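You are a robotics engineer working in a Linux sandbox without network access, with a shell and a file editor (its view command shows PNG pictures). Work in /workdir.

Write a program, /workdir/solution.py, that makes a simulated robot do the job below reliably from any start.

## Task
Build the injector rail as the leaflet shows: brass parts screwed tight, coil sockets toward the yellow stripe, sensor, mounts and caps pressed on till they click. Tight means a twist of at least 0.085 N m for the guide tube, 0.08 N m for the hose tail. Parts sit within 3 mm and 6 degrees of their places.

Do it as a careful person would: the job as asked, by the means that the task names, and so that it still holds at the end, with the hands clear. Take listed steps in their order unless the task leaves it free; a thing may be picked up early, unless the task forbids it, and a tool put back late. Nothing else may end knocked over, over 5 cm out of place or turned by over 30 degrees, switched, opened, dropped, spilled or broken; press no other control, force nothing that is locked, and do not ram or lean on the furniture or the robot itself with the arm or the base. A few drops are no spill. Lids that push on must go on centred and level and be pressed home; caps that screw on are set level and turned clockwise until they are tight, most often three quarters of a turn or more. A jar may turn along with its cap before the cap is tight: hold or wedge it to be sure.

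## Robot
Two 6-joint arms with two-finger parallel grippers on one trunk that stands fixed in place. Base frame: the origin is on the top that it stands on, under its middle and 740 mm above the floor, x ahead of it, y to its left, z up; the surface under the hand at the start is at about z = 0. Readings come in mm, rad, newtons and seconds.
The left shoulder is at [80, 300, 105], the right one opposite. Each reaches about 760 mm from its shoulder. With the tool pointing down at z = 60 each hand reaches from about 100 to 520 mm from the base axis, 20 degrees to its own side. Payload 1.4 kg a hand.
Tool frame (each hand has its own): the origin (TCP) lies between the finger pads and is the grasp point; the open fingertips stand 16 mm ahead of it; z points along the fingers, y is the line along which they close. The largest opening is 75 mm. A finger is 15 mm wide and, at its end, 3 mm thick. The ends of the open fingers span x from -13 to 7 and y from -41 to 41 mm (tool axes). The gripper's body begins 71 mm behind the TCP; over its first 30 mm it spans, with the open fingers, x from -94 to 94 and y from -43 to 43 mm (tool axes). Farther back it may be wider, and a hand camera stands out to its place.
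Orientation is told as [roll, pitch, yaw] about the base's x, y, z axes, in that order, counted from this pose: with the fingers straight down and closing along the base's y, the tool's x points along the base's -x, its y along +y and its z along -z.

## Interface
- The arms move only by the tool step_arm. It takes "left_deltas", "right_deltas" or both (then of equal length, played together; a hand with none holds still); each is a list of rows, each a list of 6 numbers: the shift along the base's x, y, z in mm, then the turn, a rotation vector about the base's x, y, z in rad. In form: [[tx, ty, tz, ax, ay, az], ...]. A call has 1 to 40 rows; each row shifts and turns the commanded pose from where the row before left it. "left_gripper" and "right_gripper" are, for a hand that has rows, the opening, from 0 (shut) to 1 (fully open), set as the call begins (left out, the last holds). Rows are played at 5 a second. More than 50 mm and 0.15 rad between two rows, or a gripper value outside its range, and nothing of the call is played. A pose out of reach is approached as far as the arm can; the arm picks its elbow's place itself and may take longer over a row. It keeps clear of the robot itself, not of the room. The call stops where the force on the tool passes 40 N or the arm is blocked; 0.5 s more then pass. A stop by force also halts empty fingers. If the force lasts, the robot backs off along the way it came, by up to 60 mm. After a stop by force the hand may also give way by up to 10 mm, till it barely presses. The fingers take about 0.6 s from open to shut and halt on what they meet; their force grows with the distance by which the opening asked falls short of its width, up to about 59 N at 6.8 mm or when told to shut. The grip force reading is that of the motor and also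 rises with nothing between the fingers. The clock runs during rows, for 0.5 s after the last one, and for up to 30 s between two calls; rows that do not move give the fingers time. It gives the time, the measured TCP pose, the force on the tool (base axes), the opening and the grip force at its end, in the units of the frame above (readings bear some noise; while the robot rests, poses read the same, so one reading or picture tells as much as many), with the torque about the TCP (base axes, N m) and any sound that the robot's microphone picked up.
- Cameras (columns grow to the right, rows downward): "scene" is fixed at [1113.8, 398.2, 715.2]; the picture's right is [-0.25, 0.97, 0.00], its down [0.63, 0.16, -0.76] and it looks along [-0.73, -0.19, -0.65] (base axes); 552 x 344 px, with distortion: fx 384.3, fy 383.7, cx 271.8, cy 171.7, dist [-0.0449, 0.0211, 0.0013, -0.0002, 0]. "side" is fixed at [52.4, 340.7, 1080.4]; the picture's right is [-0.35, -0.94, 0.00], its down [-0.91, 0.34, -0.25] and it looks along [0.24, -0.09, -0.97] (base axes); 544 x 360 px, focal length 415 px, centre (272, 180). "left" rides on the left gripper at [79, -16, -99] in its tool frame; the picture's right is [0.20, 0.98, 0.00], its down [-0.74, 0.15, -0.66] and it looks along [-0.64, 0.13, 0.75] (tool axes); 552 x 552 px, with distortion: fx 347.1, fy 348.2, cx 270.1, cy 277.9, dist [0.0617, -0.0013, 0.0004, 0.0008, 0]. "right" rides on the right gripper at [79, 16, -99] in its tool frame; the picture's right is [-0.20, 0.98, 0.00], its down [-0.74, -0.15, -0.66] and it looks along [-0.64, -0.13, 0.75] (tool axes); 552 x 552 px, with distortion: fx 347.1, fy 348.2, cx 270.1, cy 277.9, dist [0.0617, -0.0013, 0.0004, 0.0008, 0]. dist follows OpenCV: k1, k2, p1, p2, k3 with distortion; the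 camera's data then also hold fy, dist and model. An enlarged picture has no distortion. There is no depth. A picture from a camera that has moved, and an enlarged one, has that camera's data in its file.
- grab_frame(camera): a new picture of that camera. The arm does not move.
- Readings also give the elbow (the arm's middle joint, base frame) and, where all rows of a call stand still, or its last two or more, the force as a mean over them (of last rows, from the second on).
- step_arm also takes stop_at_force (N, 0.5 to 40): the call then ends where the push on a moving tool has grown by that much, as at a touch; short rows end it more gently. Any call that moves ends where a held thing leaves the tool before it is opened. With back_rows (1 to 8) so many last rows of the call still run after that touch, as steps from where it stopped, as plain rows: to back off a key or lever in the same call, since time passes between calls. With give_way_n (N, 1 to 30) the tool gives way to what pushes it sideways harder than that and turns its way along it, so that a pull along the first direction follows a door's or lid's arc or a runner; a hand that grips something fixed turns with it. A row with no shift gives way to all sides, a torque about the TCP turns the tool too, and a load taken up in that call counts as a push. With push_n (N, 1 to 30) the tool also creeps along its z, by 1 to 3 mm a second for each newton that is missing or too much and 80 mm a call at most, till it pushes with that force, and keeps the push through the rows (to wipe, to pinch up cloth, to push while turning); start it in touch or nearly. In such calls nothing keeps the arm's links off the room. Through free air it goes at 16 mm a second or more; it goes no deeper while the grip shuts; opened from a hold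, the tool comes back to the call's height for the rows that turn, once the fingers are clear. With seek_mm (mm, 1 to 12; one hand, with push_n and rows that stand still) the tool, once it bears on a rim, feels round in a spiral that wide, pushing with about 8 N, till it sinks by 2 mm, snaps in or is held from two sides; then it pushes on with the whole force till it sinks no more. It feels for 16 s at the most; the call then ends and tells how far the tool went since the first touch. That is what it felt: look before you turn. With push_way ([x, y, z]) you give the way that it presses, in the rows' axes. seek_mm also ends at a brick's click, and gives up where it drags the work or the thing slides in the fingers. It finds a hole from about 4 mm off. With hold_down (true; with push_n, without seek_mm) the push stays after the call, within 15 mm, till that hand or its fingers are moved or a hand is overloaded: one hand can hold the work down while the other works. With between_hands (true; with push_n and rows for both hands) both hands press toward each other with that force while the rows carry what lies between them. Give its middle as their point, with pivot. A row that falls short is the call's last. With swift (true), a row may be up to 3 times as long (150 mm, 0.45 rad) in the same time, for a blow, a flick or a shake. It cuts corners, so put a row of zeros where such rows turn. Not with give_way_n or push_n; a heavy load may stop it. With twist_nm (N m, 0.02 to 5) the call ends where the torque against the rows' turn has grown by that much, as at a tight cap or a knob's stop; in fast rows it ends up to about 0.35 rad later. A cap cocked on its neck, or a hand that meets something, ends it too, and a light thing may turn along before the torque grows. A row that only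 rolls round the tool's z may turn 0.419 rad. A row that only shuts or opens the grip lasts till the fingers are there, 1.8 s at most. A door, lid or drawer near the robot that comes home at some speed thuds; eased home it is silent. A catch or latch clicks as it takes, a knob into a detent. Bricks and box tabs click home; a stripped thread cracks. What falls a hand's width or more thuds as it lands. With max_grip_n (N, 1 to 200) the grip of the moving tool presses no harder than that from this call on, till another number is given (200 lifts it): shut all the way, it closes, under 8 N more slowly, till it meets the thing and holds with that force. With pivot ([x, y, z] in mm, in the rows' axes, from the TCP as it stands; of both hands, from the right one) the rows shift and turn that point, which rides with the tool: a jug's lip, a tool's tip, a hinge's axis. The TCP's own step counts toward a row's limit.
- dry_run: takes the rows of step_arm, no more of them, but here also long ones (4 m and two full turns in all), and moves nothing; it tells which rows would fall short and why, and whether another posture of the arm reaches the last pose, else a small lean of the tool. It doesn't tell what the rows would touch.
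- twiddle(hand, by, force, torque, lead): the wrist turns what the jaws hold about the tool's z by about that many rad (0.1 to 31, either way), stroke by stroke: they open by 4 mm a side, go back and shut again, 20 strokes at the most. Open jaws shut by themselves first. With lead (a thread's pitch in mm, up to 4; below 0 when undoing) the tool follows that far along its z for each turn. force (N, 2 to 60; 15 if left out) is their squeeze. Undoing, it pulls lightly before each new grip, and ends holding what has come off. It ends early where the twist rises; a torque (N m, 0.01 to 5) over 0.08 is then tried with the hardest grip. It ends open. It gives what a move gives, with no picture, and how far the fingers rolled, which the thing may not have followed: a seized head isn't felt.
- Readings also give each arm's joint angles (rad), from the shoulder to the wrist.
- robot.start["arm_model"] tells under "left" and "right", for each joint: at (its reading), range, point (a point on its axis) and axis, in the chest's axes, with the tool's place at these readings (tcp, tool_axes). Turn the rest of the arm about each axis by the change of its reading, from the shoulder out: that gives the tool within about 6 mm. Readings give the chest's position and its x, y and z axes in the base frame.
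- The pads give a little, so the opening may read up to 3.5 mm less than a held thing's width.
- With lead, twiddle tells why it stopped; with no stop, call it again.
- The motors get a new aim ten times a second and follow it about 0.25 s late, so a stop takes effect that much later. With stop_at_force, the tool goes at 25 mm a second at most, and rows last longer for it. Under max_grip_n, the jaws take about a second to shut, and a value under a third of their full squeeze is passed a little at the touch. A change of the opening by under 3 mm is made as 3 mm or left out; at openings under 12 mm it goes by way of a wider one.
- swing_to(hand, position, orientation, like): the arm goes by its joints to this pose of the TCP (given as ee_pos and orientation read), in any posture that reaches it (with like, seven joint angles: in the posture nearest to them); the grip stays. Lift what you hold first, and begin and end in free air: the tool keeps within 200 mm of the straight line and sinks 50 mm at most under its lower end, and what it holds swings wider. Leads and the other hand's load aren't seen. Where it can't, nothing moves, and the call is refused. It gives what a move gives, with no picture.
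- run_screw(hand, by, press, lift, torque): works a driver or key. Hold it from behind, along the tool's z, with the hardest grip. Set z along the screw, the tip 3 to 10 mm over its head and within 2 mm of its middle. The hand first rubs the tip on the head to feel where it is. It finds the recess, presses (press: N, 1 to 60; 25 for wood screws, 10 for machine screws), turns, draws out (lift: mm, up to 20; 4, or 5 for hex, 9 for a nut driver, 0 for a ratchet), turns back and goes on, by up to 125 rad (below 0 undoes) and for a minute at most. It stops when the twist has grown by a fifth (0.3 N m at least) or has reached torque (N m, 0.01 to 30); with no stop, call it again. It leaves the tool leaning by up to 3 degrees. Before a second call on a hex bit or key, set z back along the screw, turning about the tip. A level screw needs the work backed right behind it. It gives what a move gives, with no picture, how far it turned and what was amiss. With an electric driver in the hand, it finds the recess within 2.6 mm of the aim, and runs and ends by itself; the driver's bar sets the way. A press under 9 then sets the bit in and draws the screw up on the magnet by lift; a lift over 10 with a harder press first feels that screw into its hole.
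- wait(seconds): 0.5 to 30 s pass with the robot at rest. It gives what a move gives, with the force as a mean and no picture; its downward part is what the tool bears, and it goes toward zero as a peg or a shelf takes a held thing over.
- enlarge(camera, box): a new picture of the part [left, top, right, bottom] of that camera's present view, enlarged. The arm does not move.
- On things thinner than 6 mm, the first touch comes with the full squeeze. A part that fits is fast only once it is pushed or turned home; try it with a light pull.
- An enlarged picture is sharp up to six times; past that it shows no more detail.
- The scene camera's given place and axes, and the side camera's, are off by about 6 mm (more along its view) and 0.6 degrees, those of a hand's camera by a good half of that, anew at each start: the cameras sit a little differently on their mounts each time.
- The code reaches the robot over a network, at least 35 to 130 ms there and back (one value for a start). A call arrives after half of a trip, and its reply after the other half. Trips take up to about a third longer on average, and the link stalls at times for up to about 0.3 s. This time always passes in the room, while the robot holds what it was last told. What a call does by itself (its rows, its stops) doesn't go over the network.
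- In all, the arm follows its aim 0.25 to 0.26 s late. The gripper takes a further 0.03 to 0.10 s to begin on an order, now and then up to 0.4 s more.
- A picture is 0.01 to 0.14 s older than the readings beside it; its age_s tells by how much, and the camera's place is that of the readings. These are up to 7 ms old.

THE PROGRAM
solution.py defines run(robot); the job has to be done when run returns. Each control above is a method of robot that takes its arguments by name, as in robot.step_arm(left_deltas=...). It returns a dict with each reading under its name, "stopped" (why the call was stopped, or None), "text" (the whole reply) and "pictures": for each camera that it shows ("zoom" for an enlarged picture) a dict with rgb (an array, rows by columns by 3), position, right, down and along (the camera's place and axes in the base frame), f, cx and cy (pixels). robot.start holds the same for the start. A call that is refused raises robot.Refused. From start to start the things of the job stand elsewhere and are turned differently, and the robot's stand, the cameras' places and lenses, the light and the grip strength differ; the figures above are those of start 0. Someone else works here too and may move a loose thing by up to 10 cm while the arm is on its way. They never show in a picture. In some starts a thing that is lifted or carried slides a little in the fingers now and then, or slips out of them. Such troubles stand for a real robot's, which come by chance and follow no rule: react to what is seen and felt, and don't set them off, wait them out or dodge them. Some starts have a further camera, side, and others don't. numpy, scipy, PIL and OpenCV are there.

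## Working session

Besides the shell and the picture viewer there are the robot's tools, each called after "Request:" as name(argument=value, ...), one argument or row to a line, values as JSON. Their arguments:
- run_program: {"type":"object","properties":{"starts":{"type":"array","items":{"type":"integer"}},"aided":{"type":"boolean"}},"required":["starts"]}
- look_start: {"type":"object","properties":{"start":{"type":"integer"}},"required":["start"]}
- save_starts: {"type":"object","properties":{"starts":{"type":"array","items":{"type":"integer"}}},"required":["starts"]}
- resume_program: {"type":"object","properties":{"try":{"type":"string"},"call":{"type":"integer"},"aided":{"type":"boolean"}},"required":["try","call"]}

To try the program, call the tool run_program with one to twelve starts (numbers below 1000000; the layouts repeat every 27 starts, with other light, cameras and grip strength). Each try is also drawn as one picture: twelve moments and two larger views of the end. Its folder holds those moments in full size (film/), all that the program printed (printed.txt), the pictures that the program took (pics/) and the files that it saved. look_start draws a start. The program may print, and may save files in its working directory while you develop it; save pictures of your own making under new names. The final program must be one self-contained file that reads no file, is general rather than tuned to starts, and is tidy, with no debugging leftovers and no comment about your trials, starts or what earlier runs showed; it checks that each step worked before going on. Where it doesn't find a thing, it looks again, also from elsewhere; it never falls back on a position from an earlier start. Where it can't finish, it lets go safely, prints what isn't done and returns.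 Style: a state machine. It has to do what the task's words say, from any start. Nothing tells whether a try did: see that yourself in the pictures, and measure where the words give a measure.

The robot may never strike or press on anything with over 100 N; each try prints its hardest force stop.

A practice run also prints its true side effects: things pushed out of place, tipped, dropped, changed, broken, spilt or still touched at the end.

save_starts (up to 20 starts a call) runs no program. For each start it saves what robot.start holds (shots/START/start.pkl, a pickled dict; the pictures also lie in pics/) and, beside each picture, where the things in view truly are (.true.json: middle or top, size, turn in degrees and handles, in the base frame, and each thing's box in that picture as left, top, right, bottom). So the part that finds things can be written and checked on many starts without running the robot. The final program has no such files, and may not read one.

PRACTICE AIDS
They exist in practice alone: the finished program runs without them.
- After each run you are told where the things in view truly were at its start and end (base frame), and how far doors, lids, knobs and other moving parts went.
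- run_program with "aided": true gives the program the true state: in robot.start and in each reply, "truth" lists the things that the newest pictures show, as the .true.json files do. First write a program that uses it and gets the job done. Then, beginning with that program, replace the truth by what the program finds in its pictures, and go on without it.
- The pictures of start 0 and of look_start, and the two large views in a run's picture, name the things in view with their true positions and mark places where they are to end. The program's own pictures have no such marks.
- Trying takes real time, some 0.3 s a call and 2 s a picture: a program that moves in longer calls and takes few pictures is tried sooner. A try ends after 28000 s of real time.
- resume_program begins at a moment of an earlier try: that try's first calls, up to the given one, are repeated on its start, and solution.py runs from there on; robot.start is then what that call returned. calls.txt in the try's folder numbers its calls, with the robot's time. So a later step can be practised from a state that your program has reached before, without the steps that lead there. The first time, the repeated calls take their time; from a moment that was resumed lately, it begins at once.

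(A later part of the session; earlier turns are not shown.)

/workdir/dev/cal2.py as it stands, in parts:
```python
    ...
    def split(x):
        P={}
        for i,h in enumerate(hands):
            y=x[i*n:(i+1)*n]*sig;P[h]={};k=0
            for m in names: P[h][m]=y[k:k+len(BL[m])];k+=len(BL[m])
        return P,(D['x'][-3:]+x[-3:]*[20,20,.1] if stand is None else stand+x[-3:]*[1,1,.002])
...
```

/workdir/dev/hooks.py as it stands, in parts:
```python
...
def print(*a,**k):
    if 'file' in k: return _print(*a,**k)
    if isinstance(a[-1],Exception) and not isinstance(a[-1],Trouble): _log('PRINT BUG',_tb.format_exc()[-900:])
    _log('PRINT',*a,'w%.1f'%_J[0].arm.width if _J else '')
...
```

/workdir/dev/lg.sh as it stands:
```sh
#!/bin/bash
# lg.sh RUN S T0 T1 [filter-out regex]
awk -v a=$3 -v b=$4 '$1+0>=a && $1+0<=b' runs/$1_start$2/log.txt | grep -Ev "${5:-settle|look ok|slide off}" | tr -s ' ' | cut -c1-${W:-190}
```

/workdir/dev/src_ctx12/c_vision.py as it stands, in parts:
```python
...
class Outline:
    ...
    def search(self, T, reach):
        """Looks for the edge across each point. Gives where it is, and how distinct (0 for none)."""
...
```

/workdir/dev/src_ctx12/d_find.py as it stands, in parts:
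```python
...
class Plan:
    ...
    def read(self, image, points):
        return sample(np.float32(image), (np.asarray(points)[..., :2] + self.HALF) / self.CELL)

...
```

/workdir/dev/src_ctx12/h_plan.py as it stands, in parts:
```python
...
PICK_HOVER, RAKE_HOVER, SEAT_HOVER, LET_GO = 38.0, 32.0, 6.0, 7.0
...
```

```bash
cd /workdir; cat > dev/seeks.py <<'EOF'
import sys, glob, re
for run in sys.argv[1:]:
    for d in sorted(glob.glob(f'runs/{run}_start*')):
        try: L = open(d+'/log.txt').read().splitlines()
        except Exception: continue
        kind = None
        for i, l in enumerate(L):
            m = re.search(r'(FIND|CHECK) #\d+ (.*) -?\d+', l)
            if m: kind = m.group(2)
            if 'seek_mm' in l:
                went = re.search(r'touch: (\[.*?\])', l)
                why = l.split('hand):')[-1][:60] if 'stopped' in l else '-'
                foot = next((x for x in L[i:i+14] if ' foot ' in x), '')
                nxt = next((x.split()[1] for x in L[i:i+30] if re.search(r' (LET_GO|ALIGN|PUT_BACK) ', x)), '')
                seat = ''
                if nxt == 'LET_GO':
                    S = [x for x in L[i:i+40] if 'seated' in x][:3]
                    seat = ' '.join('N' if 'NONE' in x else 'ok' for x in S)
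                print(d[5:], l.split()[0], kind, went and went.group(1), '|', why, '|', ' '.join(foot.split()[2:]).split('ax')[0], nxt, seat)
EOF
python dev/seeks.py 024 026 027 028 029 030 031 034 035 038
```

```text
026_start42 143.3 plunger [0.3, 0.3, -0.1] | - | [ 5.6 -0.9 14.1]  ALIGN 
029_start81 1332.6 mount [0.1, 0.3, -4.7] |  it sank and bears again, or is held from two sides; the com | [ 1.9 0.4 -2.4]  LET_GO ok
029_start82 485.2 guide tube [0.6, 0.6, 0.0] | - | [ 1.7 1.5 29.7]  ALIGN 
029_start82 741.0 guide tube [0.7, 0.4, -0.2] | - | [ 1. -1.6 6.5]  LET_GO ok ok
029_start83 1701.5 sensor [0.5, -6.4, 5.5] | - | [-1. -5.2 19.2]  ALIGN 
029_start83 1736.5 sensor [-0.3, -7.0, 5.1] | - | [-2. -5.6 19.2]  ALIGN 
029_start83 1773.9 sensor [1.2, -6.9, 2.5] | - | [-0.5 -7.5 17.6]  ALIGN 
029_start83 1810.5 sensor [0.8, -6.4, 3.5] | - | [-3.8 -6.7 12.3]  ALIGN 
029_start83 1836.0 sensor [0.6, -11.1, -6.7] |  it sank and bears again, or is held from two sides; the com | [ -0.7 -10.5 13.3]  ALIGN 
029_start83 1865.3 sensor [0.0, 2.6, -5.6] |  it sank and bears again, or is held from two sides; the com | [1.1 0. 0.7]  LET_GO ok ok
029_start84 140.1 plunger [-0.4, 0.2, 0.1] | - | [-1.4 -2.9 -3.6]  LET_GO ok
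029_start84 2128.1 mount [-0.4, 0.4, -6.2] |  it sank and bears again, or is held from two sides; the com | [ 2.8 -0.2 -1.2]  LET_GO ok
029_start84 2984.5 coil [2.6, -1.8, -27.8] |  it sank and bears again, or is held from two sides; the com | [-0.9 -3.5 -1.6]  LET_GO ok N ok
029_start84 3108.8 coil [1.7, 2.8, -27.4] |  it sank and bears again, or is held from two sides; the com | [ 4.2 -1.3 -1.8]  LET_GO ok
029_start84 3259.5 cap [2.6, -0.2, -7.6] |  it sank and bears again, or is held from two sides; the com | [-0.9 -3.4 -2.3]  LET_GO ok ok
029_start85 732.1 guide tube [0.3, -0.1, -1.3] | - | [ 2. -0.7 4. ]  LET_GO ok ok ok
029_start85 942.6 guide tube [0.6, -0.1, -0.3] | - | [0.7 0.1 5.7]  LET_GO ok ok
029_start86 135.9 plunger [0.1, 0.4, 0.0] | - | [ 0.3 0.9 13.6]  ALIGN 
029_start86 168.4 plunger [0.0, 0.3, 0.0] | - | [-0.7 0.6 13.6]  ALIGN 
029_start86 188.8 plunger [-2.6, -1.7, -8.5] |  it sank and bears again, or is held from two sides; the com | [-2.4 -1.2 10.8]  ALIGN 
029_start87 112.8 plunger [2.6, 0.1, -8.3] |  it sank and bears again, or is held from two sides; the com | [ 2.3 0. -2. ]  LET_GO ok ok
029_start87 1693.2 coil [2.5, 1.7, -27.2] |  it sank and bears again, or is held from two sides; the com | [ 1.8 1. -2.4]  LET_GO ok ok
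029_start89 1471.5 coil [1.8, 2.7, -27.9] |  it sank and bears again, or is held from two sides; the com | [ 1.4 2.1 -1.4]  LET_GO ok
029_start90 953.0 guide tube [0.4, 0.3, 0.0] | - | [2.6 0.7 5.7]  LET_GO ok ok
031_start3 477.2 sensor [-0.6, -0.2, -7.2] |  it sank and bears again, or is held from two sides; the com | [ 1.7 -1.4 -2.4]  LET_GO ok ok
031_start30 462.5 sensor [-0.2, -0.6, -6.7] |  it sank and bears again, or is held from two sides; the com | [ 1.1 -0.2 0. ]  LET_GO ok ok
038_start108 1421.1 mount [0.3, 0.0, 0.1] | - | [ 2.6 -1.7 12.9]  ALIGN 
038_start108 1442.0 mount [0.1, 0.5, -4.6] |  it sank and bears again, or is held from two sides; the com | [ 2.4 -0. -1.3]  LET_GO ok ok
038_start108 1677.5 sensor [-1.2, 0.0, -7.1] |  it sank and bears again, or is held from two sides; the com | [ 2.9 1.4 -0.2]  LET_GO ok ok
038_start108 2045.5 coil [0.3, -0.3, 0.0] | - | [ 0.9 -2.7 40.8]  ALIGN 
038_start108 2078.8 coil [0.3, -0.2, 0.0] | - | [ 3.1 -3.8 39.4]  ALIGN 
038_start108 2332.7 cap [2.6, 1.2, -7.7] |  it sank and bears again, or is held from two sides; the com | [ 3.5 -0. -2.4]  LET_GO ok ok ok
038_start111 125.8 plunger [1.8, -1.1, -8.0] |  it sank and bears again, or is held from two sides; the com | [-1. -2.8 -1.2]  LET_GO N ok
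038_start111 176.8 plunger [2.0, 0.2, -7.8] |  it sank and bears again, or is held from two sides; the com | [-1.2 -2.9 -3.2]  LET_GO N ok
038_start111 316.1 plunger [-0.3, 0.4, -0.3] | - | [ 1.6 -1.1 -1.2]  LET_GO ok
038_start111 902.2 guide tube [1.7, -1.0, -4.1] |  it sank and bears again, or is held from two sides; the com | [ 0.6 -2.6 1.5]  LET_GO ok
038_start111 2470.1 sensor [0.0, -0.6, -2.0] | - | [ 5.5 -1.9 5.3]  ALIGN 
038_start111 2513.8 sensor [-0.2, -1.0, -1.8] | - | [ 6.5 -7.1 4.3]  LET_GO N N N
038_start111 3248.6 coil [3.2, 3.6, -27.2] |  it sank and bears again, or is held from two sides; the com | [ 4. -3.8 -2.3]  LET_GO ok
038_start111 3702.1 coil [2.2, 3.6, -27.6] |  it sank and bears again, or is held from two sides; the com | [ 4.6 -1.4 -1.9]  LET_GO ok
038_start111 3759.6 coil [1.1, 2.9, -27.4] |  it sank and bears again, or is held from two sides; the com | [ 4.7 -0.3 -2.3]  LET_GO ok
038_start112 724.9 guide tube [0.2, -0.3, -0.2] | - | [1.1 0.4 6.2]  LET_GO ok
038_start113 849.1 guide tube [0.6, -0.3, 0.1] | - | [1. 0.3 5.3]  LET_GO ok
038_start113 1180.1 sensor [-0.1, 0.4, -5.4] |  it sank and bears again, or is held from two sides; the com | [ 0.5 0.1 -1.9]  LET_GO ok ok
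038_start114 1505.1 coil [0.5, -0.2, 0.1] | - | [ 0.7 -3.4 38.2]  ALIGN 
038_start115 221.1 plunger [1.7, -0.4, -7.9] |  it sank and bears again, or is held from two sides; the com | [ 2.1 -0.2 -2.1]  LET_GO ok
038_start116 292.0 guide tube [0.5, -0.3, 0.1] | - | [ 0.9 -0.9 6.8]  LET_GO ok
038_start116 1588.7 coil [1.2, 2.9, -27.8] |  it sank and bears again, or is held from two sides; the com | [ 1. 1.2 -1.4]  LET_GO ok
038_start117 885.2 guide tube [-1.2, 1.3, -4.6] | - | [-0.6 1.1 1. ]  LET_GO ok
038_start118 188.0 plunger [-2.1, 0.0, -7.0] |  it sank and bears again, or is held from two sides; the com | [ 0.3 2.3 -1. ]  LET_GO N ok
038_start119 708.2 guide tube [-0.8, 1.3, -4.6] | - | [-0.1 1.4 2.6]  LET_GO ok
```

```bash
cd /workdir; cat src/d_calib.py; cat dev/hooks.py
```

```text
# --------------------------------------------------------------- calibration

CAMERA_NOISE = spread(0.7, 0.3)


def stated_mount(reading, hand):
    picture = reading["pictures"][hand]
    u, _, v = np.linalg.svd(np.array([picture["right"], picture["down"], picture["along"]], float).T)
    return inv(read_pose(reading, hand)) @ pose(u @ v, picture["position"])


def gravity_load(q, hand):
    """How the arm's weight bears on each joint, as lever arms in units of 100 mm."""
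    joints, T = skeleton(q, hand)
    weight, out = apply(T, (-44, 0, -100)), np.array([math.cos(q[0]), math.sin(q[0]), 0])
    yaw_axis = rz(q[0]) @ ry(q[1] + q[2] + q[3])[:, 0]
    levers = [(weight - joint) @ out for joint in joints[:3]]
    return np.array([0, *levers, np.cross(weight - joints[3], UP) @ yaw_axis, 0]) / 100


class Calibration:
    """A Kalman filter for each arm's errors and for the rail's place. It gives poses in the rail's frame."""

    # Joint offsets, camera mount, sag of the joints under the arm's weight, shift and lean of the arm's base.
    PER_ARM = np.concatenate([np.array([1.5, 1.5, 1.5, 2.5, 2.5, 3.0]) * DEG, [2.5] * 3, [0.4 * DEG] * 3,
                              np.array([0.15, 0.15, 0.4, 0.4]) * DEG, [4.0, 4.0, 3.0], [0.5 * DEG] * 2])

    def __init__(self, start):
        self.stated = {hand: stated_mount(start, hand) for hand in HANDS}
        self.sigma = np.concatenate([self.PER_ARM, self.PER_ARM, [20, 20, 6 * DEG]])
        self.reset((0, 0, 0))

    def reset(self, rail):
        self.x, self.P = np.concatenate([np.zeros(len(self.sigma) - 3), rail]), np.diag(self.sigma ** 2)

    def span(self, hand):
        first = HANDS.index(hand) * len(self.PER_ARM)
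        return slice(first, first + len(self.PER_ARM))

    def joint_error(self, hand, q, x=None):
        own = (self.x if x is None else x)[self.span(hand)]
        return own[:6] + np.concatenate([[0], own[12:16], [0]]) * gravity_load(q, hand)

    def stand(self, x=None):
        """The robot's base frame."""
        return inv(flat(*(self.x if x is None else x)[-3:]))

    def base(self, hand, x=None):
        """The frame in which an arm's kinematics hold."""
        own = (self.x if x is None else x)[self.span(hand)]
        return self.stand(x) @ shift(*arm_base(hand)) @ small([*own[16:21], 0]) @ shift(*-arm_base(hand))

    def tool(self, hand, q, x=None):
        return self.base(hand, x) @ forward(q + self.joint_error(hand, q, x), hand)

    def mount(self, hand, x=None):
        return self.stated[hand] @ small((self.x if x is None else x)[self.span(hand)][6:12])

    def camera(self, view, x=None):
        return self.tool(view.hand, view.q, x) @ self.mount(view.hand, x)

    def expect(self, view):
        """The pose at which a view should show the rail, its derivative by the state, and its covariance."""
        T, n = inv(self.camera(view)), len(self.x)
        J = np.zeros((6, n))
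        for i in [*range(n)[self.span(view.hand)], n - 3, n - 2, n - 1]:
            J[:, i] = gap(T, inv(self.camera(view, self.x + 1e-5 * np.eye(n)[i]))) / 1e-5
        A = adjoint(inv(T))
        return T, J, J @ self.P @ J.T + A @ CAMERA_NOISE @ A.T

    def absorb(self, J, fit):
        step, self.P = absorb(self.P, J, fit)
        self.x = self.x + step


def rail_pattern(draw):
    """What the rail's blue and yellow should look like; draw(x0, x1, half length, z) gives a mask."""
    stripe, plate = draw(-48, -35.5, 85, 12), draw(-49, 49, 149, 10)
    metal = np.maximum(draw(-9, 30, 120, 36), draw(-9, 30, 120, 14))
    blue = np.clip(plate - metal - stripe, 0, 1)
    return blue - 0.5 * (draw(-62, 62, 165, 10) - blue), 3 * stripe - 0.5 * draw(-62, 30, 110, 12)


def rail_colours(view):
    return [np.clip(3 * tint(paint, view.logs) - 1.4, -0.4, 1) * view.valid for paint in ("blue", "yellow")]


def to_level(camera, rays, z):
    """Where rays of a camera meet a level plane; rays that don't point down end far away."""
    rays = rays @ camera[:3, :3].T
    return camera[:3, 3] + rays * (camera[2, 3] - z) / np.maximum(-rays[..., 2:], 0.02)


def rail_guesses(views, calibration):
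    """Places (x, y, yaw) where a yellow stripe of the right size lies on blue, the likeliest first."""
    guesses = []
    rim = [(x, y, 12) for x in (-30, 42) for y in range(-80, 81, 20)]
    rim += [(x, y, 12) for x in (-25, 25) for y in (-140, 140)]
    for view in views:
        camera = calibration.camera(view)
        yellow = np.uint8((tint("yellow", view.logs) > 0.6) & view.valid)
        for contour in cv2.findContours(yellow, cv2.RETR_EXTERNAL, cv2.CHAIN_APPROX_NONE)[0]:
            points = to_level(camera, view.rays(contour[:, 0]), 12)
            centre, (length, width), degrees = cv2.minAreaRect(np.float32(points[:, :2]))
            if not (135 < max(length, width) < 205 and min(length, width) < 45):
                continue
            for yaw in (degrees + 90 * (length > width) + np.array([0, 180])) * DEG:
                place = flat(*centre, yaw) @ shift(41.6)
                uv = view.pixels(apply(inv(camera) @ place, rim))
                blue = np.mean(tint("blue", sample(view.logs, uv[None])[0]) * view.sees(uv))
                guesses.append((blue - abs(max(length, width) - 170) / 200, (*place[:2, 3], wrap(yaw))))
    return [place for score, place in sorted(guesses, reverse=True) if score > 0.1]


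def align_rail(view, T, reach):
    """Turns the camera so that the rail's colours, expected at T, match the picture's."""
    size, pad = (view.size[0] // 4, view.size[1] // 4), math.ceil(reach / 4)
    images = [cv2.resize(np.float32(c), size, interpolation=cv2.INTER_AREA) for c in rail_colours(view)]
    best = (-np.inf, T)
    for roll in np.arange(-3, 4) * min(2.2 * DEG, reach / view.f / 4):
        rolled = pose(rz(roll)) @ T

        def draw(x0, x1, length, z):
            mask = np.zeros((size[1] + 2 * pad, size[0] + 2 * pad), np.float32)
            points = apply(rolled, [(x, y, z) for x in (x0, x1) for y in np.linspace(-length, length, 12)])
            points = points[points[:, 2] > 20]
            if len(points) > 2:
                uv = (view.pixels(points) - 1.5) / 4 + pad
                cv2.fillConvexPoly(mask, cv2.convexHull(np.int32(uv * 8)), 1, shift=3)
            return mask
        score = sum(cv2.matchTemplate(p, image, cv2.TM_CCORR) for p, image in zip(rail_pattern(draw), images))
        _, top, _, (u, v) = cv2.minMaxLoc(score)
        if top > best[0]:
            best = (top, pose(turn(np.array([v - pad, pad - u, 0]) * 4 / view.f)) @ rolled)
    return best[1]


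def pixel_doubt(view, T, covariance, points):
    """The largest standard deviation, in pixels, of some points of a model at T."""
    place = apply(T, points)
    shown = (place[:, 2] > 25) & view.sees(view.pixels(place))
    doubt = 0.0
    for p, there in zip(np.array(points, float)[shown], place[shown]):
        J = T[:3, :3] @ np.column_stack([np.eye(3), np.cross(np.eye(3), p).T])
        J = (J[:2] - np.outer(there[:2] / there[2], J[2])) * view.f / there[2]
        doubt = max(doubt, math.sqrt(np.linalg.eigvalsh(J @ covariance @ J.T)[-1]))
    return doubt


RAIL_MARKS = [(x, y, 20) for x in (-42, 10, 45) for y in (-140, -70, 0, 70, 140)]


def sight_rail(view, calibration, others=()):
    """Fits the rail in a view and learns from it. others lists (model, pose in the camera)."""
    T, J, S = calibration.expect(view)
    doubt, scale = pixel_doubt(view, T, S, RAIL_MARKS), view.f / max(norm(T[:3, 3]), 120)
    rough = doubt > 3.5 * scale
    if rail_marks_shown(view, calibration) < (8 if rough else 3):
        return None
    first = align_rail(view, T, min(3 * doubt, 70)) if rough else T
    fit, least = Fit(view, RAIL, T, S, 10 * scale if rough else 2.5 * doubt + 2, others, first), 0.45
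    if fit.support < least and not rough:
        A = adjoint(inv(T))
        wide = Fit(view, RAIL, T, S + A @ spread(4, 1) @ A.T, 11 * scale, others)
        if norm((inv(wide.pose) - inv(fit.pose))[:3, 3]) < 2.5:
            least = 0.35
        elif wide.support > 0.55:
            fit = wide
    if fit.support < least or fit.surprise > 6 or fit.length < 60:
        return None
    calibration.absorb(J, fit)
    return fit


def rail_marks_shown(view, calibration):
    place = apply(inv(calibration.camera(view)), RAIL_MARKS)
    return int((view.sees(view.pixels(place)) & (place[:, 2] > 25)).sum())


def find_rail(views, calibration):
    """Finds the rail in the views and calibrates on it."""
    calibration.reset((0, 0, 0))
    for guess in rail_guesses(views, calibration)[:8]:
        calibration.reset(guess)
        ordered = sorted(views, key=lambda view: -rail_marks_shown(view, calibration))
        fits = [sight_rail(view, calibration) for view in ordered]
        if sum(fit.length for fit in fits if fit is not None and fit.support > 0.6) > 250:
            return True
    calibration.reset((0, 0, 0))
    return False




# ---- development hooks
import time as _time, traceback as _tb, pickle as _pk, os as _os
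np.set_printoptions(precision=1,suppress=True,linewidth=200)
_LOG=open('log.txt','w');_T=[0.0];_J=[];_N=[0]
def _log(*a): print('%6.1f'%_T[0],*a,file=_LOG,flush=True)
_print=print
def print(*a,**k):
    if 'file' in k: return _print(*a,**k)
    if isinstance(a[-1],Exception) and not isinstance(a[-1],Trouble): _log('PRINT BUG',_tb.format_exc()[-900:])
    _log('PRINT',*a,'w%.1f'%_J[0].arm.width if _J else '')
def _shot(view,fit,text,size=276):
    im=np.clip(view.rgb,0,255).astype('u1');k=1
    P=[]
    if fit is not None and hasattr(fit,'outline'):
        U=view.pixels(apply(fit.pose,fit.outline.points));lo,hi=U.min(0),U.max(0);c=(lo+hi)/2;h=max(60,(hi-lo).max()*.75);h=min(h,276);c=np.clip(c,h,552-h)
        k=size/2/h;im=cv2.warpAffine(im,np.float32([[k,0,-(c[0]-h)*k],[0,k,-(c[1]-h)*k]]),(size,size),flags=cv2.INTER_LINEAR)
        for u,e,st in zip((U-c+h)*k,fit.miss,fit.strength): cv2.circle(im,tuple(np.int32(u+.5)),1,(0,255,0) if abs(e)<max(1,view.f/500) and st>.3 else (255,0,0) if st>.3 else (255,0,255),-1)
    else: im=cv2.resize(im,(size,size),interpolation=cv2.INTER_AREA)
    t='%d %s'%(_T[0],text);cv2.putText(im,t,(3,13),0,.42,(0,0,0),3);cv2.putText(im,t,(3,13),0,.42,(255,255,0),1)
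    _os.makedirs('shots',exist_ok=True);cv2.imwrite('shot_%03d_%d_%s.jpg'%(_N[0],_T[0],text.split()[0]),im[...,::-1]);_N[0]+=1
_FITS=[];_fi=Fit.__init__
def _fit(self,view,model,*a,**k):
    _fi(self,view,model,*a,**k);self.view=view;self.model=model;_FITS.append(self);del _FITS[:-40]
Fit.__init__=_fit
def _wrap(cls,name,after):
    f=getattr(cls,name)
    def g(self,*a,**k):
        _FITS.clear();r=f(self,*a,**k);after(self,r,*a,**k);return r
    setattr(cls,name,g)
def _best(): return max(_FITS,key=lambda f:f.support)
def _ang(T): return 'p%s ax%s'%(T[:3,3],T[:3,2]*57.3)
def _lp(self,r,arm,part,*a):
    f=min(_FITS,key=lambda f:abs(f.support-r.score)) if r else _best();_dump('loose',self.bench,[f.view],(KINDS.index(part.kind),part.stance,part.place))
    _shot(f.view,f,'loose %.2f'%f.support);_log('  loose',part.kind.name,part.stance,part.centre,'sup %.2f'%f.support,r and (r.stance+' d%s z%.1f dyaw %.0f'%((r.centre-part.centre),r.place[2,3],wrap(heading(r.place)-heading(part.place))/DEG)))
_wrap(Eyes,'loose_part',_lp)
def _hp(self,r,arm,kind,held,view=None,*a,**k):
    f=_best();_shot(f.view,f,'held %.2f'%f.support);_log('  held',['%.2f'%x.support for x in _FITS],'w%.1f'%arm.width,'was',_ang(held),'now',None if r is None else _ang(r))
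_wrap(Eyes,'held_part',_hp)
def _sp(self,r,arm,slot,*a,**k):
    f=max([f for f in _FITS if f.model is slot.kind.model],key=lambda f:f.support);_shot(f.view,f,'seated %.2f'%f.support)
    D=None if r is None else inv(slot.pose)@r
    _dump('seated',self.bench,list({id(x.view):x.view for x in _FITS}.values()),(self.bench.slots.index(slot),r))
    _log('  seated',slot.kind.name,'NONE' if r is None else _ang(D)+' yaw %.1f'%(heading(D)/DEG),'sup %.2f len %d'%(f.support,f.length),*_truth(arm.robot.job))
_wrap(Eyes,'seated_part',_sp)
def _lk(self,r,*a,**k):
    f=r[1] or (_FITS[0] if _FITS else None)
    _log('  look','no rail' if f is None else '%s sup %.2f len %d sur %.1f'%('REJ' if not r[1] else 'ok' if len(_FITS)==1 else 'WIDE' if f is _FITS[1] else 'WEAK',f.support,f.length,f.surprise))
_wrap(Eyes,'look',_lk)
_vi=View.__init__
def _view(self,picture,hand,q,width,table):
    _vi(self,picture,hand,q,width,table);self.raw=(picture,hand,q,width,table)
View.__init__=_view
def _dump(tag,bench,views,extra=None):
    V=[({**v.raw[0],'rgb':cv2.imencode('.jpg',v.raw[0]['rgb'],[1,96,cv2.IMWRITE_JPEG_SAMPLING_FACTOR,cv2.IMWRITE_JPEG_SAMPLING_FACTOR_444])[1]},*v.raw[1:]) for v in views]
    _pk.dump(dict(views=V,x=bench.calibration.x,P=bench.calibration.P,stated=bench.calibration.stated,leaflet=bench.leaflet,slots=[(s.filled,s.seen) for s in bench.slots],parts=[(KINDS.index(p.kind),p.stance,p.place,p.score,p.seen_from) for p in bench.parts],extra=extra,truth=bench.arms[0].robot.last.get('truth')),open('d_%04d_%s.pkl'%(_T[0],tag),'wb'))
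def _up(self,r,views):
    _dump('update%d'%len(views),self,views)
    if len(views)>1: _log('  parts',*['%s/%s(%d,%d)%d'%(p.kind.name[:3],p.stance[0],*p.centre[:2],p.score*100) for p in self.parts])
    else: _shot(views[0],None,'inspect')
_wrap(Bench,'update',_up)
def _nm(self,r):
    _log('  plan',self.kind.name,self.part.stance,self.part.centre,'score %.2f'%self.part.score,r and '%s%s cost %.1f tilt %.0f%s open %d -> %s'%(r.arm.hand,' daring'*self.daring,r.cost,r.tilt/DEG,'',r.opening,'slot' if r.into else (r.result.stance,r.result.centre)))
_wrap(Planner,'next_move',_nm)
def _am(self,r,move,held): _log('  amend',r and 'cost %.1f tilt %.0f -> %s'%(r.cost,r.tilt/DEG,'slot' if r.into else (r.result.stance,r.result.centre)))
_wrap(Planner,'amend',_am)
def _nu(self,r): _log('  nudge',r and '%s tip%s ax%s way%s'%(r[0].hand,apply(r[1],(0,0,16))-self.part.place[:3,3],r[1][:3,2]*10,r[2]))
_wrap(Planner,'nudge',_nu)
def _bd(self,r,q,force): _log('  bear',force,'F',np.array(self.reading[self.hand+'_contact_force'])@rz(q[0]),'moved',(read_pose(self.reading,self.hand)-forward(q,self.hand))[:3,3]@rz(q[0]),'w%.1f'%self.width,r or '','CLICK'*self.snapped)
_wrap(Arm,'bear_down',_bd)
def _ri(self,*a,**k):
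    if _J and _J[0].nudge and _J[0].held is None and self.width<2: _log('  before rise tip',apply(self.pose,(0,0,16)),'F',np.array(self.reading[self.hand+'_contact_force']),'tcp',np.array(self.reading[self.hand+'_ee_pos']))
    _rs(self,*a,**k)
_rs=Arm.rise;Arm.rise=_ri
_dp=displacement
def displacement(view,part):
    _FITS.clear();r=_dp(view,part);_shot(view,_best(),'loose %.2f'%_best().support);_log('  displacement',r,'%.2f'%_best().support,view.q/DEG);return r
_gr=Arm.grip
def _grip(self,width):
    if width and _J and _J[0].slot and _J[0].slot.fastening=='screw' and _J[0].held is None: _log('  twist %.2f'%self.reading[self.hand+'_torque'][2])
    _gr(self,width)
Arm.grip=_grip
def _st(self,r,*a,**k): _log('  settle %.1f'%r)
_wrap(Arm,'settle',_st)
def _stk(self,r,*a,**k): _log('  stroke %.2f of %.2f'%(r[0],a[1]),r[1],self.arm.pose[:3,3]-self.over(a[0],a[2])[:3,3])
_wrap(Job,'stroke',_stk)
_sl=Arm.slide
def _slide(self,T,*a,**k):
    _sl(self,T,*a,**k);d=self.pose[:3,3]-T[:3,3]
    if norm(d)>4: _log('  slide off',d)
Arm.slide=_slide
class _Robot:
    def __init__(self,robot): self._r=robot;self.last={};self.start=robot.start;self.Refused=robot.Refused;self.n=0;self.job=None
    def __getattr__(self,name):
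        f=getattr(self._r,name)
        def g(**k):
            r=f(**k);self.n+=1;self.last=r if 'truth' in r else getattr(self,'last',{});_T[0]=r.get('t',_T[0]);j=self.job
            special={a:b for a,b in k.items() if a in('push_n','seek_mm','stop_at_force','twist_nm','by','torque','force','give_way_n')}
            if name!='dry_run' and (special or r.get('stopped') or 'heard' in r['text'] or 'out of reach' in r['text']):
                h=j.arm.hand;extra=[l for l in r['text'].split('\n') if not l.startswith(('t:','left_','right_','chest','left joints allow','right joints allow','truth'))]
                _log('  #%d'%self.n,name,special,'F',np.array(r[h+'_contact_force']),'M',np.array(r[h+'_torque'])*100,'w',r[h+'_gripper_width'],'tcp',np.array(r[h+'_ee_pos']),'|',' '.join(extra)[:200])
            return r
        return g
def _truth(job,near=None,r=14):
    L=job.arm.robot.last.get('truth') or [];out=[]
    near=job.slot.pose[:3,3] if near is None else near
    for t in L:
        c=apply(job.calibration.stand(),t['centre'])
        if norm((c-near)[:2])<r: out.append('%s z%s yaw%s tilt%s'%(t['name'],t.get('foot_top_z'),t.get('yaw'),t.get('tilt')))
    return out
_run=run
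def run(robot):
    robot=_Robot(robot);job=robot.job=Job(robot);_setup(job);_J.append(job)
    for name,f in list(vars(Job).items()):
        if name in _STATES:
            def g(self,f=f,name=name):
                _log(name.upper(),'#%d'%robot.n,self.slot and '%s %d'%(self.slot.kind.name,self.slot.pose[1,3]) if name in('find','check') else '')
                r=f(self)
                if name in('align','insert') and self.held is not None: _log('  foot',self.foot()-self.slot.pose[:3,3],'ax',(self.offset@self.arm.pose@self.held)[:2,2]*57.3)
                return r
            setattr(Job,name,g)
    try: job.run()
    except Exception: _log(_tb.format_exc());_print('CRASH',_tb.format_exc()[-300:])
    _print('t %d'%_T[0],''.join('.#'[s.done] for s in job.bench.slots),'effort %d'%sum(s.effort for s in job.bench.slots),'cpu %d'%_time.process_time())
_STATES={'start','approach','find','plan','pick','set_down','align','insert','screw','let_go','check','put_back','back_off','comb','press','search','review','finish','turn_coil','draw_nearer','reach_behind','make_way'}
def _setup(job): pass
```

```bash
cd /workdir; for d in runs/038_start*; do echo -n "${d##*_}: "; grep -B3 "stroke .* of 0.52" $d/log.txt | grep twist | grep -v step_arm | awk '{printf "%s ", $3}'; echo; done; ls runs/038_start108 | grep -v "shot_\|^d_"; cat runs/038_start108/printed.txt
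```

```text
start108: 0.24 0.32 0.28 0.25 0.30 
start109: 0.41 0.35 0.38 0.42 0.20 
start110: 0.35 0.39 0.30 0.38 0.29 
start111: 0.40 0.27 0.24 0.24 0.31 0.20 0.17 
start112: 0.30 0.23 0.42 0.43 0.20 
start113: 0.34 0.30 0.30 0.30 0.25 
start114: 0.30 0.34 0.22 0.26 0.24 
start115: 0.41 0.31 0.25 0.23 0.29 
start116: 0.24 0.27 0.33 0.32 0.28 
start117: 0.19 0.15 0.17 0.34 0.08 
start118: 0.44 0.22 0.32 0.29 0.23 
start119: 0.26 0.36 0.37 0.35 0.36 
calls.txt
film
film.png
log.txt
pics
printed.txt
shots
solution.py
t 2350 #################### effort 294 cpu 187
```

```bash
cd /workdir; cat src/h_plan.py
```

```text
# ------------------------------------------------------------------ planning

TIP_CORNERS = np.array([(x, y, 16.0) for x in (-4.8, 4.8) for y in (-1, 1)])
TIP_CLEARANCE, PAD = 2.5, 8.0
PICK_HOVER, RAKE_HOVER, SEAT_HOVER, LET_GO = 38.0, 32.0, 6.0, 7.0


def between_fingers(kind, held, margin=0.0):
    """Where the closing fingers meet a part: the least and the greatest y."""
    x, y, z = apply(held, kind.skin).T
    met = y[(z < 16 + margin) & (x < 4.8 + margin) & (x > 0.9 * z - 19.2 - 1.35 * margin)]
    return np.array([met.min(), met.max()]) if len(met) else np.zeros(2)


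def across_socket(kind, held):
    return kind is COIL and abs(held[1, 0]) > 0.95


def on_nut(kind, held):
    return kind.paint == "brass" and np.ptp(between_fingers(kind, held, -4.0)) > 22.5


def grip_width(kind, held):
    """The opening with which a part is held."""
    return 42.0 if across_socket(kind, held) else 25.5 if on_nut(kind, held) else 2 * kind.radius


def centred(kind, held):
    """A part's pose in the tool's frame after the closing fingers have centred and squared it."""
    axis = held[:3, 2]
    point = apply(held, (0, 0, -(held[:3, 3] - [0, 0, PAD]) @ axis))
    hinge = np.cross(axis, axis * [1, 0, 1])
    square = turn(hinge / (norm(hinge) + 1e-9) * math.asin(abs(axis[1])))
    held = pose(square, point * [1, 0, 1]) @ shift(*-point) @ held
    return held @ pose(rz(math.atan(held[1, 1] / held[1, 0]))) @ shift(-6) if across_socket(kind, held) else held


def misfit(kind, held):
    """By how much the fingers may close on something else than the section that they should take."""
    spans = np.array([np.ptp(between_fingers(kind, held, margin)) for margin in (-1.0, 1.0)])
    return 0.0 if on_nut(kind, held) else np.abs(spans - grip_width(kind, held)).max()


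def clearance(T, width):
    """The height of the hand's lowest point."""
    balls = tool_balls("left", width)
    return (balls[:, :3] @ T[2, :3] + T[2, 3] - balls[:, 3]).min()


class Grasp:
    """A way to take a part. tool: the tool's pose in the part's place; held: the part's pose in the tool's frame."""

    def __init__(self, kind, rest, tool, width, cost):
        self.tool, self.width, self.cost = tool, width, cost
        self.held = centred(kind, inv(tool) @ rest)


def plain_grasp(kind, stance, cost, R, height, skew=0.0):
    """The pads on the part's axis, or as near to it as the table lets them."""
    rest = kind.stances[stance]
    aside = 6 * across_socket(kind, inv(pose(R)) @ rest)
    T = pose(R, apply(rest, (aside, 0, height))) @ shift(z=-PAD)
    width = 2 * (kind.radius + aside) / math.cos(skew) + 16 * abs(math.tan(skew))
    lift = max(0.0, TIP_CLEARANCE - apply(T, TIP_CORNERS * [1, width / 2 + 7, 1])[:, 2].min()) / -R[2, 2]
    grasp = Grasp(kind, rest, T @ shift(z=-lift), width, cost)
    return grasp if lift < 11 and misfit(kind, grasp.held) < 1 and not on_nut(kind, grasp.held) else None


def grasps_for(kind, stance):
    """The usual ways to take a part in some stance, the best first. A positive tilt brings the camera down."""
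    grasps = []
    if stance in LYING:
        for spin, tilt, lean, skew, k in itertools.product(
                (0, 180), (48, 44, 38, 30, 20, 10, 0, -15, -30), (0, 10, -10, 20, -20),
                (0, 12, -12, 22, -22, 32, -32), range(len(kind.grips))):
            spread_of_pads = (kind.radius * abs(math.sin(skew * DEG)) + 4.8) / math.cos(skew * DEG)
            low, high = kind.body[0] + spread_of_pads, kind.body[1] - spread_of_pads
            if low < high and not (k and (lean or skew)):
                R = rx(lean * DEG) @ rz((spin + skew) * DEG) @ ry(-tilt * DEG) @ DOWN
                cost = abs(tilt) / 15 + abs(lean) / 3 + (skew / 7) ** 2 + k / 2
                height = kind.grips[k] if kind.length > 30 or abs(tilt) > 35 else kind.grips[k] - 4
                height = max((low + high) / 2, min(height, high - 3)) if skew else height
                options = (plain_grasp(kind, stance, cost + more / 2, R, height + more, skew * DEG)
                           for more in (0, 2, 4, 6) if not more or height + more < high + 2)
                grasps.append(next(filter(None, options), None))
    else:
        heights = kind.grips if stance == "upright" else [kind.length - h for h in kind.grips]
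        for spin, tilt, k in itertools.product(range(0, 360, 15), (0, 10, 20, 30, 38, 45, 50, 55, -15, -30, -38),
                                               range(len(heights))):
            awkward = 3 * (kind is COIL and abs(math.sin(spin * DEG)) > 0.4)
            R = rz(spin * DEG) @ ry(-tilt * DEG) @ DOWN
            grasps.append(plain_grasp(kind, stance, abs(tilt) / 5 + k + awkward, R, heights[k]))
    return sorted(filter(None, grasps), key=lambda grasp: grasp.cost)


GRASPS = {(kind, stance): grasps_for(kind, stance) for kind in KINDS for stance in kind.stances}


class Move:
    """Taking a part with one arm and putting it down again. into: the slot, or else result: the part afterwards."""

    def __init__(self, arm, grasp, opening, cost, held):
        self.arm, self.grasp, self.opening, self.cost, self.held = arm, grasp, opening, cost, held
        self.tilt = math.atan2(-held[0, 2], -held[2, 2])
        self.goal = self.into = self.result = None

    @property
    def target(self):
        """The pose in which the part is left."""
        return self.goal @ self.held

    def ending(self, cost, goal, into=None, result=None):
        move = Move(self.arm, self.grasp, self.opening, self.cost + cost, self.held)
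        move.goal, move.into, move.result = goal, into, result
        return move


def release_width(kind, move):
    """The opening with which a part is left on the table."""
    return min(move.opening, grip_width(kind, move.held) + 18)


def cheapest(options):
    return min(options, key=lambda option: option[0], default=None)


class Planner:
    """Finds the next move that brings a part toward its slot. A daring one goes nearer to things and to limits."""

    def __init__(self, bench, arms, part, slot, daring, ignored=()):
        self.bench, self.arms, self.part, self.slot, self.kind = bench, arms, part, slot, part.kind
        self.margin, self.daring, self.memory = 2.0 if daring else 4.0, daring, {}
        self.blocks = {arm: bench.blocks(arm, [part, *ignored]) for arm in arms}
        self.to_base = {arm: inv(arm.base) for arm in arms}

    def once(self, work, *arguments, key=None):
        """What some work gives; it is done only the first time."""
        key = (work, key or arguments)
        if key not in self.memory:
            self.memory[key] = work(*arguments)
        return self.memory[key]

    def space(self, arm, width):
        return Space(arm, self.blocks[arm], width)

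    def postures(self, arm, T, rise):
        """The postures at a pose and some way above it; None where the arm has none."""
        postures = []
        for z in (0, rise):
            postures.append(inverse(self.to_base[arm] @ shift(z=z) @ T, arm.hand))
            if joint_room(postures[-1]) < 0.02 or arm.room_at(postures[-1]) < (0.035 if self.daring else 0.06):
                return None
        return postures

    def price(self, arm, T, width, rise, floor=0.0):
        """What it costs to come down to a pose from some way above it; None where that can't be done."""
        postures, space = self.postures(arm, T, rise), self.once(self.space, arm, width)
        room = space.room(postures[0], floor) if postures else -1
        if room < self.margin or space.room(postures[1]) < self.margin or self.bench.is_barred(T):
            return None
        failures = sum(likeness(T, other) for other in self.bench.failed_poses)
        strain = max(0.0, 0.25 - min(map(arm.room_at, postures)), STRAIGHT_ELBOW + 0.1 - postures[1][2])
        return max(0.0, 10 - room) / 2 + 10 * strain + 8 * failures

    def picks(self, part):
        """The ways to take a part, the cheapest for each way of holding it."""
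        found = {}
        for arm, grasp in itertools.product(self.arms, GRASPS[self.kind, part.stance]):
            key = self.hold(arm, grasp.held, 0.4)
            for extra, cost in ((18, 0), (11, 1.5)):
                if grasp.cost < min(found[key].cost if key in found else 99, 15 + 99 * (part is self.part)):
                    opening = min(round(grasp.width + extra), FULL_WIDTH)
                    price = self.price(arm, part.place @ grasp.tool, opening, PICK_HOVER, part.place[2, 3])
                    if price is not None:
                        if key not in found or grasp.cost + price + cost < found[key].cost:
                            found[key] = Move(arm, grasp, opening, grasp.cost + price + cost, grasp.held)
                        break
        return sorted(found.values(), key=lambda move: move.cost)

    def hold(self, arm, held, fineness=1.0):
        """A key that is the same for grasps that hold the part alike."""
        numbers = [*held[:3, 3], *50 * held[:3, 2], *10 * held[:3, 0] * (self.kind is COIL)]
        return (arm, *np.round(np.array(numbers) * fineness))

    def seating(self, pick):
        """The best (cost, tool pose) that puts a held part home, or None."""
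        options, rise = [], self.slot.entry + 2 * SEAT_HOVER - self.slot.pose[2, 3] + 10
        handy = (-68 if self.kind is SENSOR else -8) < pick.tilt / DEG < 36
        for spin in range(0, 1 if self.kind is COIL else 360, 10) if handy else ():
            T = self.slot.pose @ pose(rz(spin * DEG)) @ inv(pick.held)
            price = self.price(pick.arm, T, grip_width(self.kind, pick.held) + LET_GO, rise)
            if price is not None:
                options.append((price + abs(pick.arm.solve(T, 0)[5]) / 2, T))
        return cheapest(options)

    def endings(self, pick, stance):
        """Tool poses, in the frame of the new place, that leave the part in some stance; with their costs."""
        held, options = pick.held, []
        rolls = (0, 16, -16, 45, -45, 75, -75) if self.kind is COIL else (0, 180, 12, -12, 168, -168)
        for lean, roll in itertools.product((0, 4, -4, 8, -8, 12, -12), rolls if stance in LYING else [0]):
            spin = roll * DEG + (0 if self.kind is COIL else math.atan2(held[1, 0], held[1, 1]))
            T = pose(ry(lean * DEG)) @ self.kind.stances[stance] @ pose(rz(spin))
            T = self.kind.resting(T) @ inv(held)
            if T[2, 2] < 0 and clearance(T, grip_width(self.kind, held) + LET_GO) > TIP_CLEARANCE - 1.5:
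                options.append((abs(lean) / 2 + 2 * bool(roll % 180), T))
        return sorted(options, key=lambda option: option[0])[:3]

    def putting(self, pick, result):
        """The best (cost, tool pose) that leaves a held part as result; a round one may stand turned any way."""
        options, width = [], release_width(self.kind, pick)
        for cost, T in self.once(self.endings, pick, result.stance, key=(self.hold(pick.arm, pick.held), result.stance)):
            for spin in [0] if directed(self.kind, result.stance) else range(0, 360, 20):
                if not options or cost + 0.5 < cheapest(options)[0]:
                    goal = result.place @ pose(rz(spin * DEG)) @ T
                    price = self.price(pick.arm, goal, width, PICK_HOVER)
                    options += [] if price is None else [(cost + price, goal)]
        return cheapest(options)

    def finish(self, pick, result=None):
        """The move that starts with a pick and ends in the slot, or else as result; None if there is none."""
        key = self.hold(pick.arm, pick.held)
        if result is None:
            option = self.once(self.seating, pick, key=key)
            return option and pick.ending(*option, into=self.slot)
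        option = self.once(self.putting, pick, result, key=(key, result))
        return option and pick.ending(*option, result=result)

    def best_move(self, part, result=None):
        best = None
        for pick in self.once(self.picks, part)[:40]:
            if best and pick.cost >= best.cost:
                break
            move = self.finish(pick, result)
            best = move if move and (best is None or move.cost < best.cost) else best
        return best

    def stopovers(self):
        """Places and stances in which the part might be put down on its way."""
        target = self.slot.pose[:3, 3]
        groups = [[min(self.arms, key=lambda arm: norm(arm.shoulder - target))]] + [self.arms] * (len(self.arms) > 1)
        states = []
        for group in groups:
            spots = self.bench.free_spots(group, (2 * target + self.part.centre) / 3, [self.part])
            for stance, spot in itertools.product(self.kind.stances, spots):
                if self.part.stance in (stance, *self.kind.rare) or stance not in ("inverted", *self.kind.rare):
                    out = math.atan2(*(spot - group[0].shoulder[:2])[::-1])
                    turns = (90, -90, 135, -135, 180, 0) if directed(self.kind, stance) else (0,)
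                    states += [Part(self.kind, stance, flat(*spot, out + a * DEG)) for a in turns]
        return states

    def search(self, part, depth):
        """The first move of the best way that it finds with so many stopovers; its cost is that of the whole way."""
        if depth == 0:
            return self.best_move(part)
        moves, last_stance = [], "lying" if self.kind is SENSOR else "upright"
        for result in self.once(self.stopovers):
            if result is not part and (depth > 1 or result.stance == last_stance):
                move = self.best_move(part, result)
                then = move and self.once(self.search, result, depth - 1)
                if then:
                    move.cost += then.cost + 6
                    moves.append(move)
                    if len(moves) > 2 or part is not self.part:
                        break
        return min(moves, key=lambda move: move.cost, default=None)

    def next_move(self):
        best = None
        for depth in range(4):
            move = self.search(self.part, depth)
            if move and (best is None or move.cost < best.cost):
                best = move
            if best and best.cost < 10 * (depth + 1) + self.once(self.picks, self.part)[0].cost:
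                break
        return best

    def rakes(self, course):
        """Poses, with their costs, from which the closed fingers can draw the part along the table in some direction."""
        part, back = self.part, -rz(course)[:, 0]
        points = apply(part.pose, part.kind.skin) - part.place[:3, 3]
        points = points[np.abs(points @ rz(course)[:, 1]) < 8]
        top, edge, front = points[:, 2].max(), (points @ back).max(), (points @ back).min()
        for tilt, lean, yaw, spin in itertools.product((-20, 0, 20, 40, 50, 56, 60, 63, 68), (0, 20, -20, 38, -38),
                                                       (0, 5, -5, 10), (90, -90)):
            R = rz(course + yaw * DEG) @ ry(tilt * DEG) @ rx(lean * DEG) @ rz(spin * DEG) @ DOWN
            cost, slope = abs(tilt - 20) / 20 + abs(lean) / 10 + abs(yaw) / 5, math.tan(max(tilt, 0) * DEG)
            tips = [(more, back * (edge + 6 + depth * slope) + (top - depth) * UP)
                    for more, depth in ((0, top - 3), (2, 8), (5, 3))]
            for more, tip in tips + [(10, top * UP), (13, back * (front + 5) + top * UP)]:
                yield cost + more, pose(R, part.place[:3, 3] + tip - 16 * R[:, 2])

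    def strokes(self, course):
        """The shifts in some direction for which the part has a free path."""
        path = np.outer(np.arange(0, 121, 10), rz(course)[:, 0])
        room = distances(self.blocks[self.arms[0]], self.part.centre + path)
        free = np.minimum.accumulate(room) >= min(room[0], self.kind.radius + 5 + 12 * (self.part.stance in LYING))
        return path[4::2][free[4::2]]

    def gain(self, way):
        """What it would cost to take the part after a shift."""
        moved = Part(self.kind, self.part.stance, shift(*way) @ self.part.place)
        remote = min(abs(norm(moved.centre - arm.shoulder) - 350) for arm in self.arms) / 20
        return remote + min([pick.cost for pick in self.picks(moved)], default=30)

    def nudge(self):
        """A way to draw the part to where it can be taken: the arm, the tool's first pose and its shift; or None."""
        floor, found = self.part.place[2, 3], []
        options = [(*rake, course) for course in np.arange(0, 360, 20) * DEG for rake in self.rakes(course)]
        for (cost, T, course), arm in itertools.product(sorted(options, key=lambda option: option[0]), self.arms):
            prices = []
            for way in [np.zeros(3), *self.once(self.strokes, course)]:
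                prices.append(self.price(arm, shift(*way) @ T, 0, RAKE_HOVER, floor))
                if prices[-1] is None:
                    break
                if way.any():
                    total = cost + max(prices) + norm(way) / 15 + self.once(self.gain, way, key=tuple(way))
                    found.append((total, arm, T, way))
            if len(found) > 1500:
                break
        return cheapest(found)[1:] if found else None

    def hindrance(self):
        """The loose part that has to go before the part can be drawn nearer; or None."""
        others = sorted((other for other in self.bench.parts if other is not self.part),
                        key=lambda other: norm(other.centre - self.part.centre))
        for count, other in enumerate(others[:3], 1):
            if Planner(self.bench, self.arms, self.part, self.slot, True, others[:count]).nudge():
                return other
        return None

    def still_suits(self, move, place):
        """Whether a move's grasp can be made with the part a little off its place."""
        self.margin, self.daring = 1.5, True
        return self.price(move.arm, place @ move.grasp.tool, move.opening, PICK_HOVER, place[2, 3]) is not None

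    def amend(self, move, held):
        """The rest of a move, planned anew for the part as it really sits in the fingers."""
        pick = Move(move.arm, move.grasp, move.opening, 0.0, held)
        self.memory = {(self.picks, (self.part,)): [pick]}
        return self.finish(pick, move.result) or self.next_move()
```

```bash
cd /workdir; grep -n "SCREW" runs/038_start117/log.txt; W=200 dev/lg.sh 038 117 1380 1520 | head -70
```

```text
155: 250.6 SCREW #183 
256: 462.6 SCREW #278 
354: 674.4 SCREW #379 
445: 893.2 SCREW #474 
694:1290.1 SCREW #723 
1385.7 stroke 4.00 of 4.01 None [ 0.7 -1.4 -0.6]
1397.7 #754 step_arm {'twist_nm': 0.1} F [4. 2.9 1.5] M [ -7. -21. 5.] w 10.9 tcp [333.9 515.7 81.3] | 
1397.7 twist 0.05
1405.6 stroke 4.00 of 4.01 None [-0.7 -0.5 0.2]
1411.3 #758 step_arm {'twist_nm': 0.1} F [-0.1 1. 0.7] M [ 0. 4. -7.] w 10.9 tcp [335.2 512.7 84.9] | stopped in row 11 (left hand): the torque grew by the amount asked; the commanded pose is now the 
1411.3 twist -0.07
1414.7 stroke 1.19 of 1.42 stopped in row 11 (left hand): the torque grew by the amount asked; the commanded pose is now the measured one [ 0.9 -0.6 -1.3]
1414.7 seated hose tail p[ 0.3 -0.4 -0.5] ax[-1.4 0.3 57.3] yaw 9.8 sup 0.92 len 60
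1418.7 twist 0.08
1421.3 stroke 0.50 of 0.52 None [ 0.3 -0. 0.2]
1421.3 seated hose tail p[ 0.4 -0.4 -0.5] ax[-1.4 0.2 57.3] yaw 10.2 sup 0.97 len 59
1423.4 CHECK #768 hose tail 104
1423.4 seated hose tail p[ 0.2 -0.3 -0.6] ax[-0.2 0.1 57.3] yaw 10.1 sup 0.99 len 59
1423.4 FIND #769 coil -63
1427.2 loose coil upright [ 94.6 -11.2 13.5] sup 0.85 upright d[ 2.4 2.3 -3.1] z-3.1 dyaw -6
1427.2 PLAN #772 
1427.2 plan coil upright [97. -8.9 10.3] score 0.85 left cost 2.1 tilt 10 open 48 -> slot
1427.2 APPROACH #772 
1431.3 loose coil upright [97. -8.9 10.3] sup 0.84 upright d[-3.1 0.5 -0.8] z-3.9 dyaw -1
1431.3 PICK #774 
1438.8 held ['0.74', '0.74'] w28.9 was p[ 3.7 0. 28.4] ax[-10.1 -0. -56.4] now p[ 3.5 -0.2 26.5] ax[ -9.5 0. -56.5]
1438.8 amend cost 0.1 tilt 10 -> slot
1438.8 ALIGN #781 
1441.8 #782 step_arm {} F [0.3 0.5 0.5] M [ 1. -1. 2.] w 0.0 tcp [368.5 362.4 136.1] | stopped in row 9 (left hand): the held thing left the tool; the commanded pose is now the measured one
1441.8 PRINT Trouble: the arm was stopped: stopped in row 9 (left hand): the held thing left the tool; the commanded pose is now the measured one w0.0
1441.8 PUT_BACK #782 
1441.8 BACK_OFF #782 
1441.8 FIND #782 coil -63
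1449.1 look REJ sup 0.79 len 56 sur 1.2
1449.1 loose coil rolled [116.6 -31.5 14.9] sup 0.68 rolled d[ 0.6 -0.8 -1.6] z-1.6 dyaw 3
1449.1 FIND #787 coil -63
1453.1 look no rail
1453.1 loose coil upright [ 185.9 -110.4 13.5] sup 0.90 upright d[ 2.1 1.3 -3.5] z-3.5 dyaw 1
1453.1 PLAN #790 
1453.1 plan coil upright [ 188. -109.2 10. ] score 0.90 left cost 6.4 tilt 10 open 60 -> slot
1453.1 APPROACH #790 
1458.1 loose coil upright [ 188. -109.2 10. ] sup 0.83 upright d[-1. -0.4 1.1] z-2.3 dyaw -0
1458.1 PICK #792 
1467.3 held ['0.70', '0.69'] w41.5 was p[ 5.6 -6. 29.1] ax[-10.1 0. -56.4] now p[ 5. -7.5 28.3] ax[ -8.9 0.9 -56.6]
1467.3 amend cost 2.2 tilt 9 -> slot
1467.3 ALIGN #799 
1473.6 held ['0.65', '0.65'] w41.5 was p[ 5. -7.5 28.3] ax[ -8.9 0.9 -56.6] now p[ 5.1 -7.5 28.1] ax[ -9. 1. -56.6]
1474.9 foot [-0.4 -0.1 39. ] ax [ 0.4 -0. ]
1474.9 INSERT #804 
1476.9 #805 step_arm {'push_n': 3} F [1.9 0.9 0.2] M [-5. 1. 1.] w 41.5 tcp [317.8 351.8 104. ] | 
1478.9 #806 step_arm {'push_n': 3} F [ 0.3 -0.3 1.5] M [-3. 4. -4.] w 41.5 tcp [317.4 351.5 86.2] | 
1481.0 #807 step_arm {'push_n': 3} F [ 2. -0.1 4.9] M [ 7. 11. 0.] w 41.5 tcp [317.2 351.8 78. ] | 
1481.0 foot [-0.1 0.8 -2.6] ax [-0.2 -0.5]
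1481.0 LET_GO #807 
1484.9 CHECK #810 coil -63
1484.9 seated coil p[ 0. -0.6 -2.4] ax[-0.8 0.3 57.3] yaw -15.3 sup 0.83 len 95
1484.9 TURN_COIL #812 
1499.5 CHECK #822 coil -63
1499.5 seated coil p[-0.9 -0.3 -2.1] ax[-0.1 0. 57.3] yaw -0.4 sup 0.76 len 85
1499.5 FIND #824 coil -21
1503.6 look no rail
1503.6 loose coil upright [-36.5 275.2 13.5] sup 0.83 upright d[ 2.4 1.8 -4.4] z-4.4 dyaw -3
1503.6 PLAN #827 
1503.6 plan coil upright [-34.1 277. 9.1] score 0.83 left cost 5.2 tilt 10 open 48 -> slot
1503.6 APPROACH #827 
1508.5 loose coil upright [-34.1 277. 9.1] sup 0.76 upright d[-0.4 -0.5 0.5] z-3.9 dyaw 1
1508.5 PICK #829 
1515.4 held ['0.73', '0.72'] w28.9 was p[ 4.1 -0. 28.4] ax[-10.1 0. -56.4] now p[ 4.4 -0.3 27.5] ax[ -9.7 0.1 -56.5]
1515.4 amend cost 2.7 tilt 10 -> slot
1515.4 ALIGN #834 
1519.7 held ['0.74', '0.74'] w28.9 was p[ 4.4 -0.3 27.5] ax[ -9.7 0.1 -56.5] now p[ 4.7 -0.4 27.5] ax[-10.1 0.3 -56.4]
```

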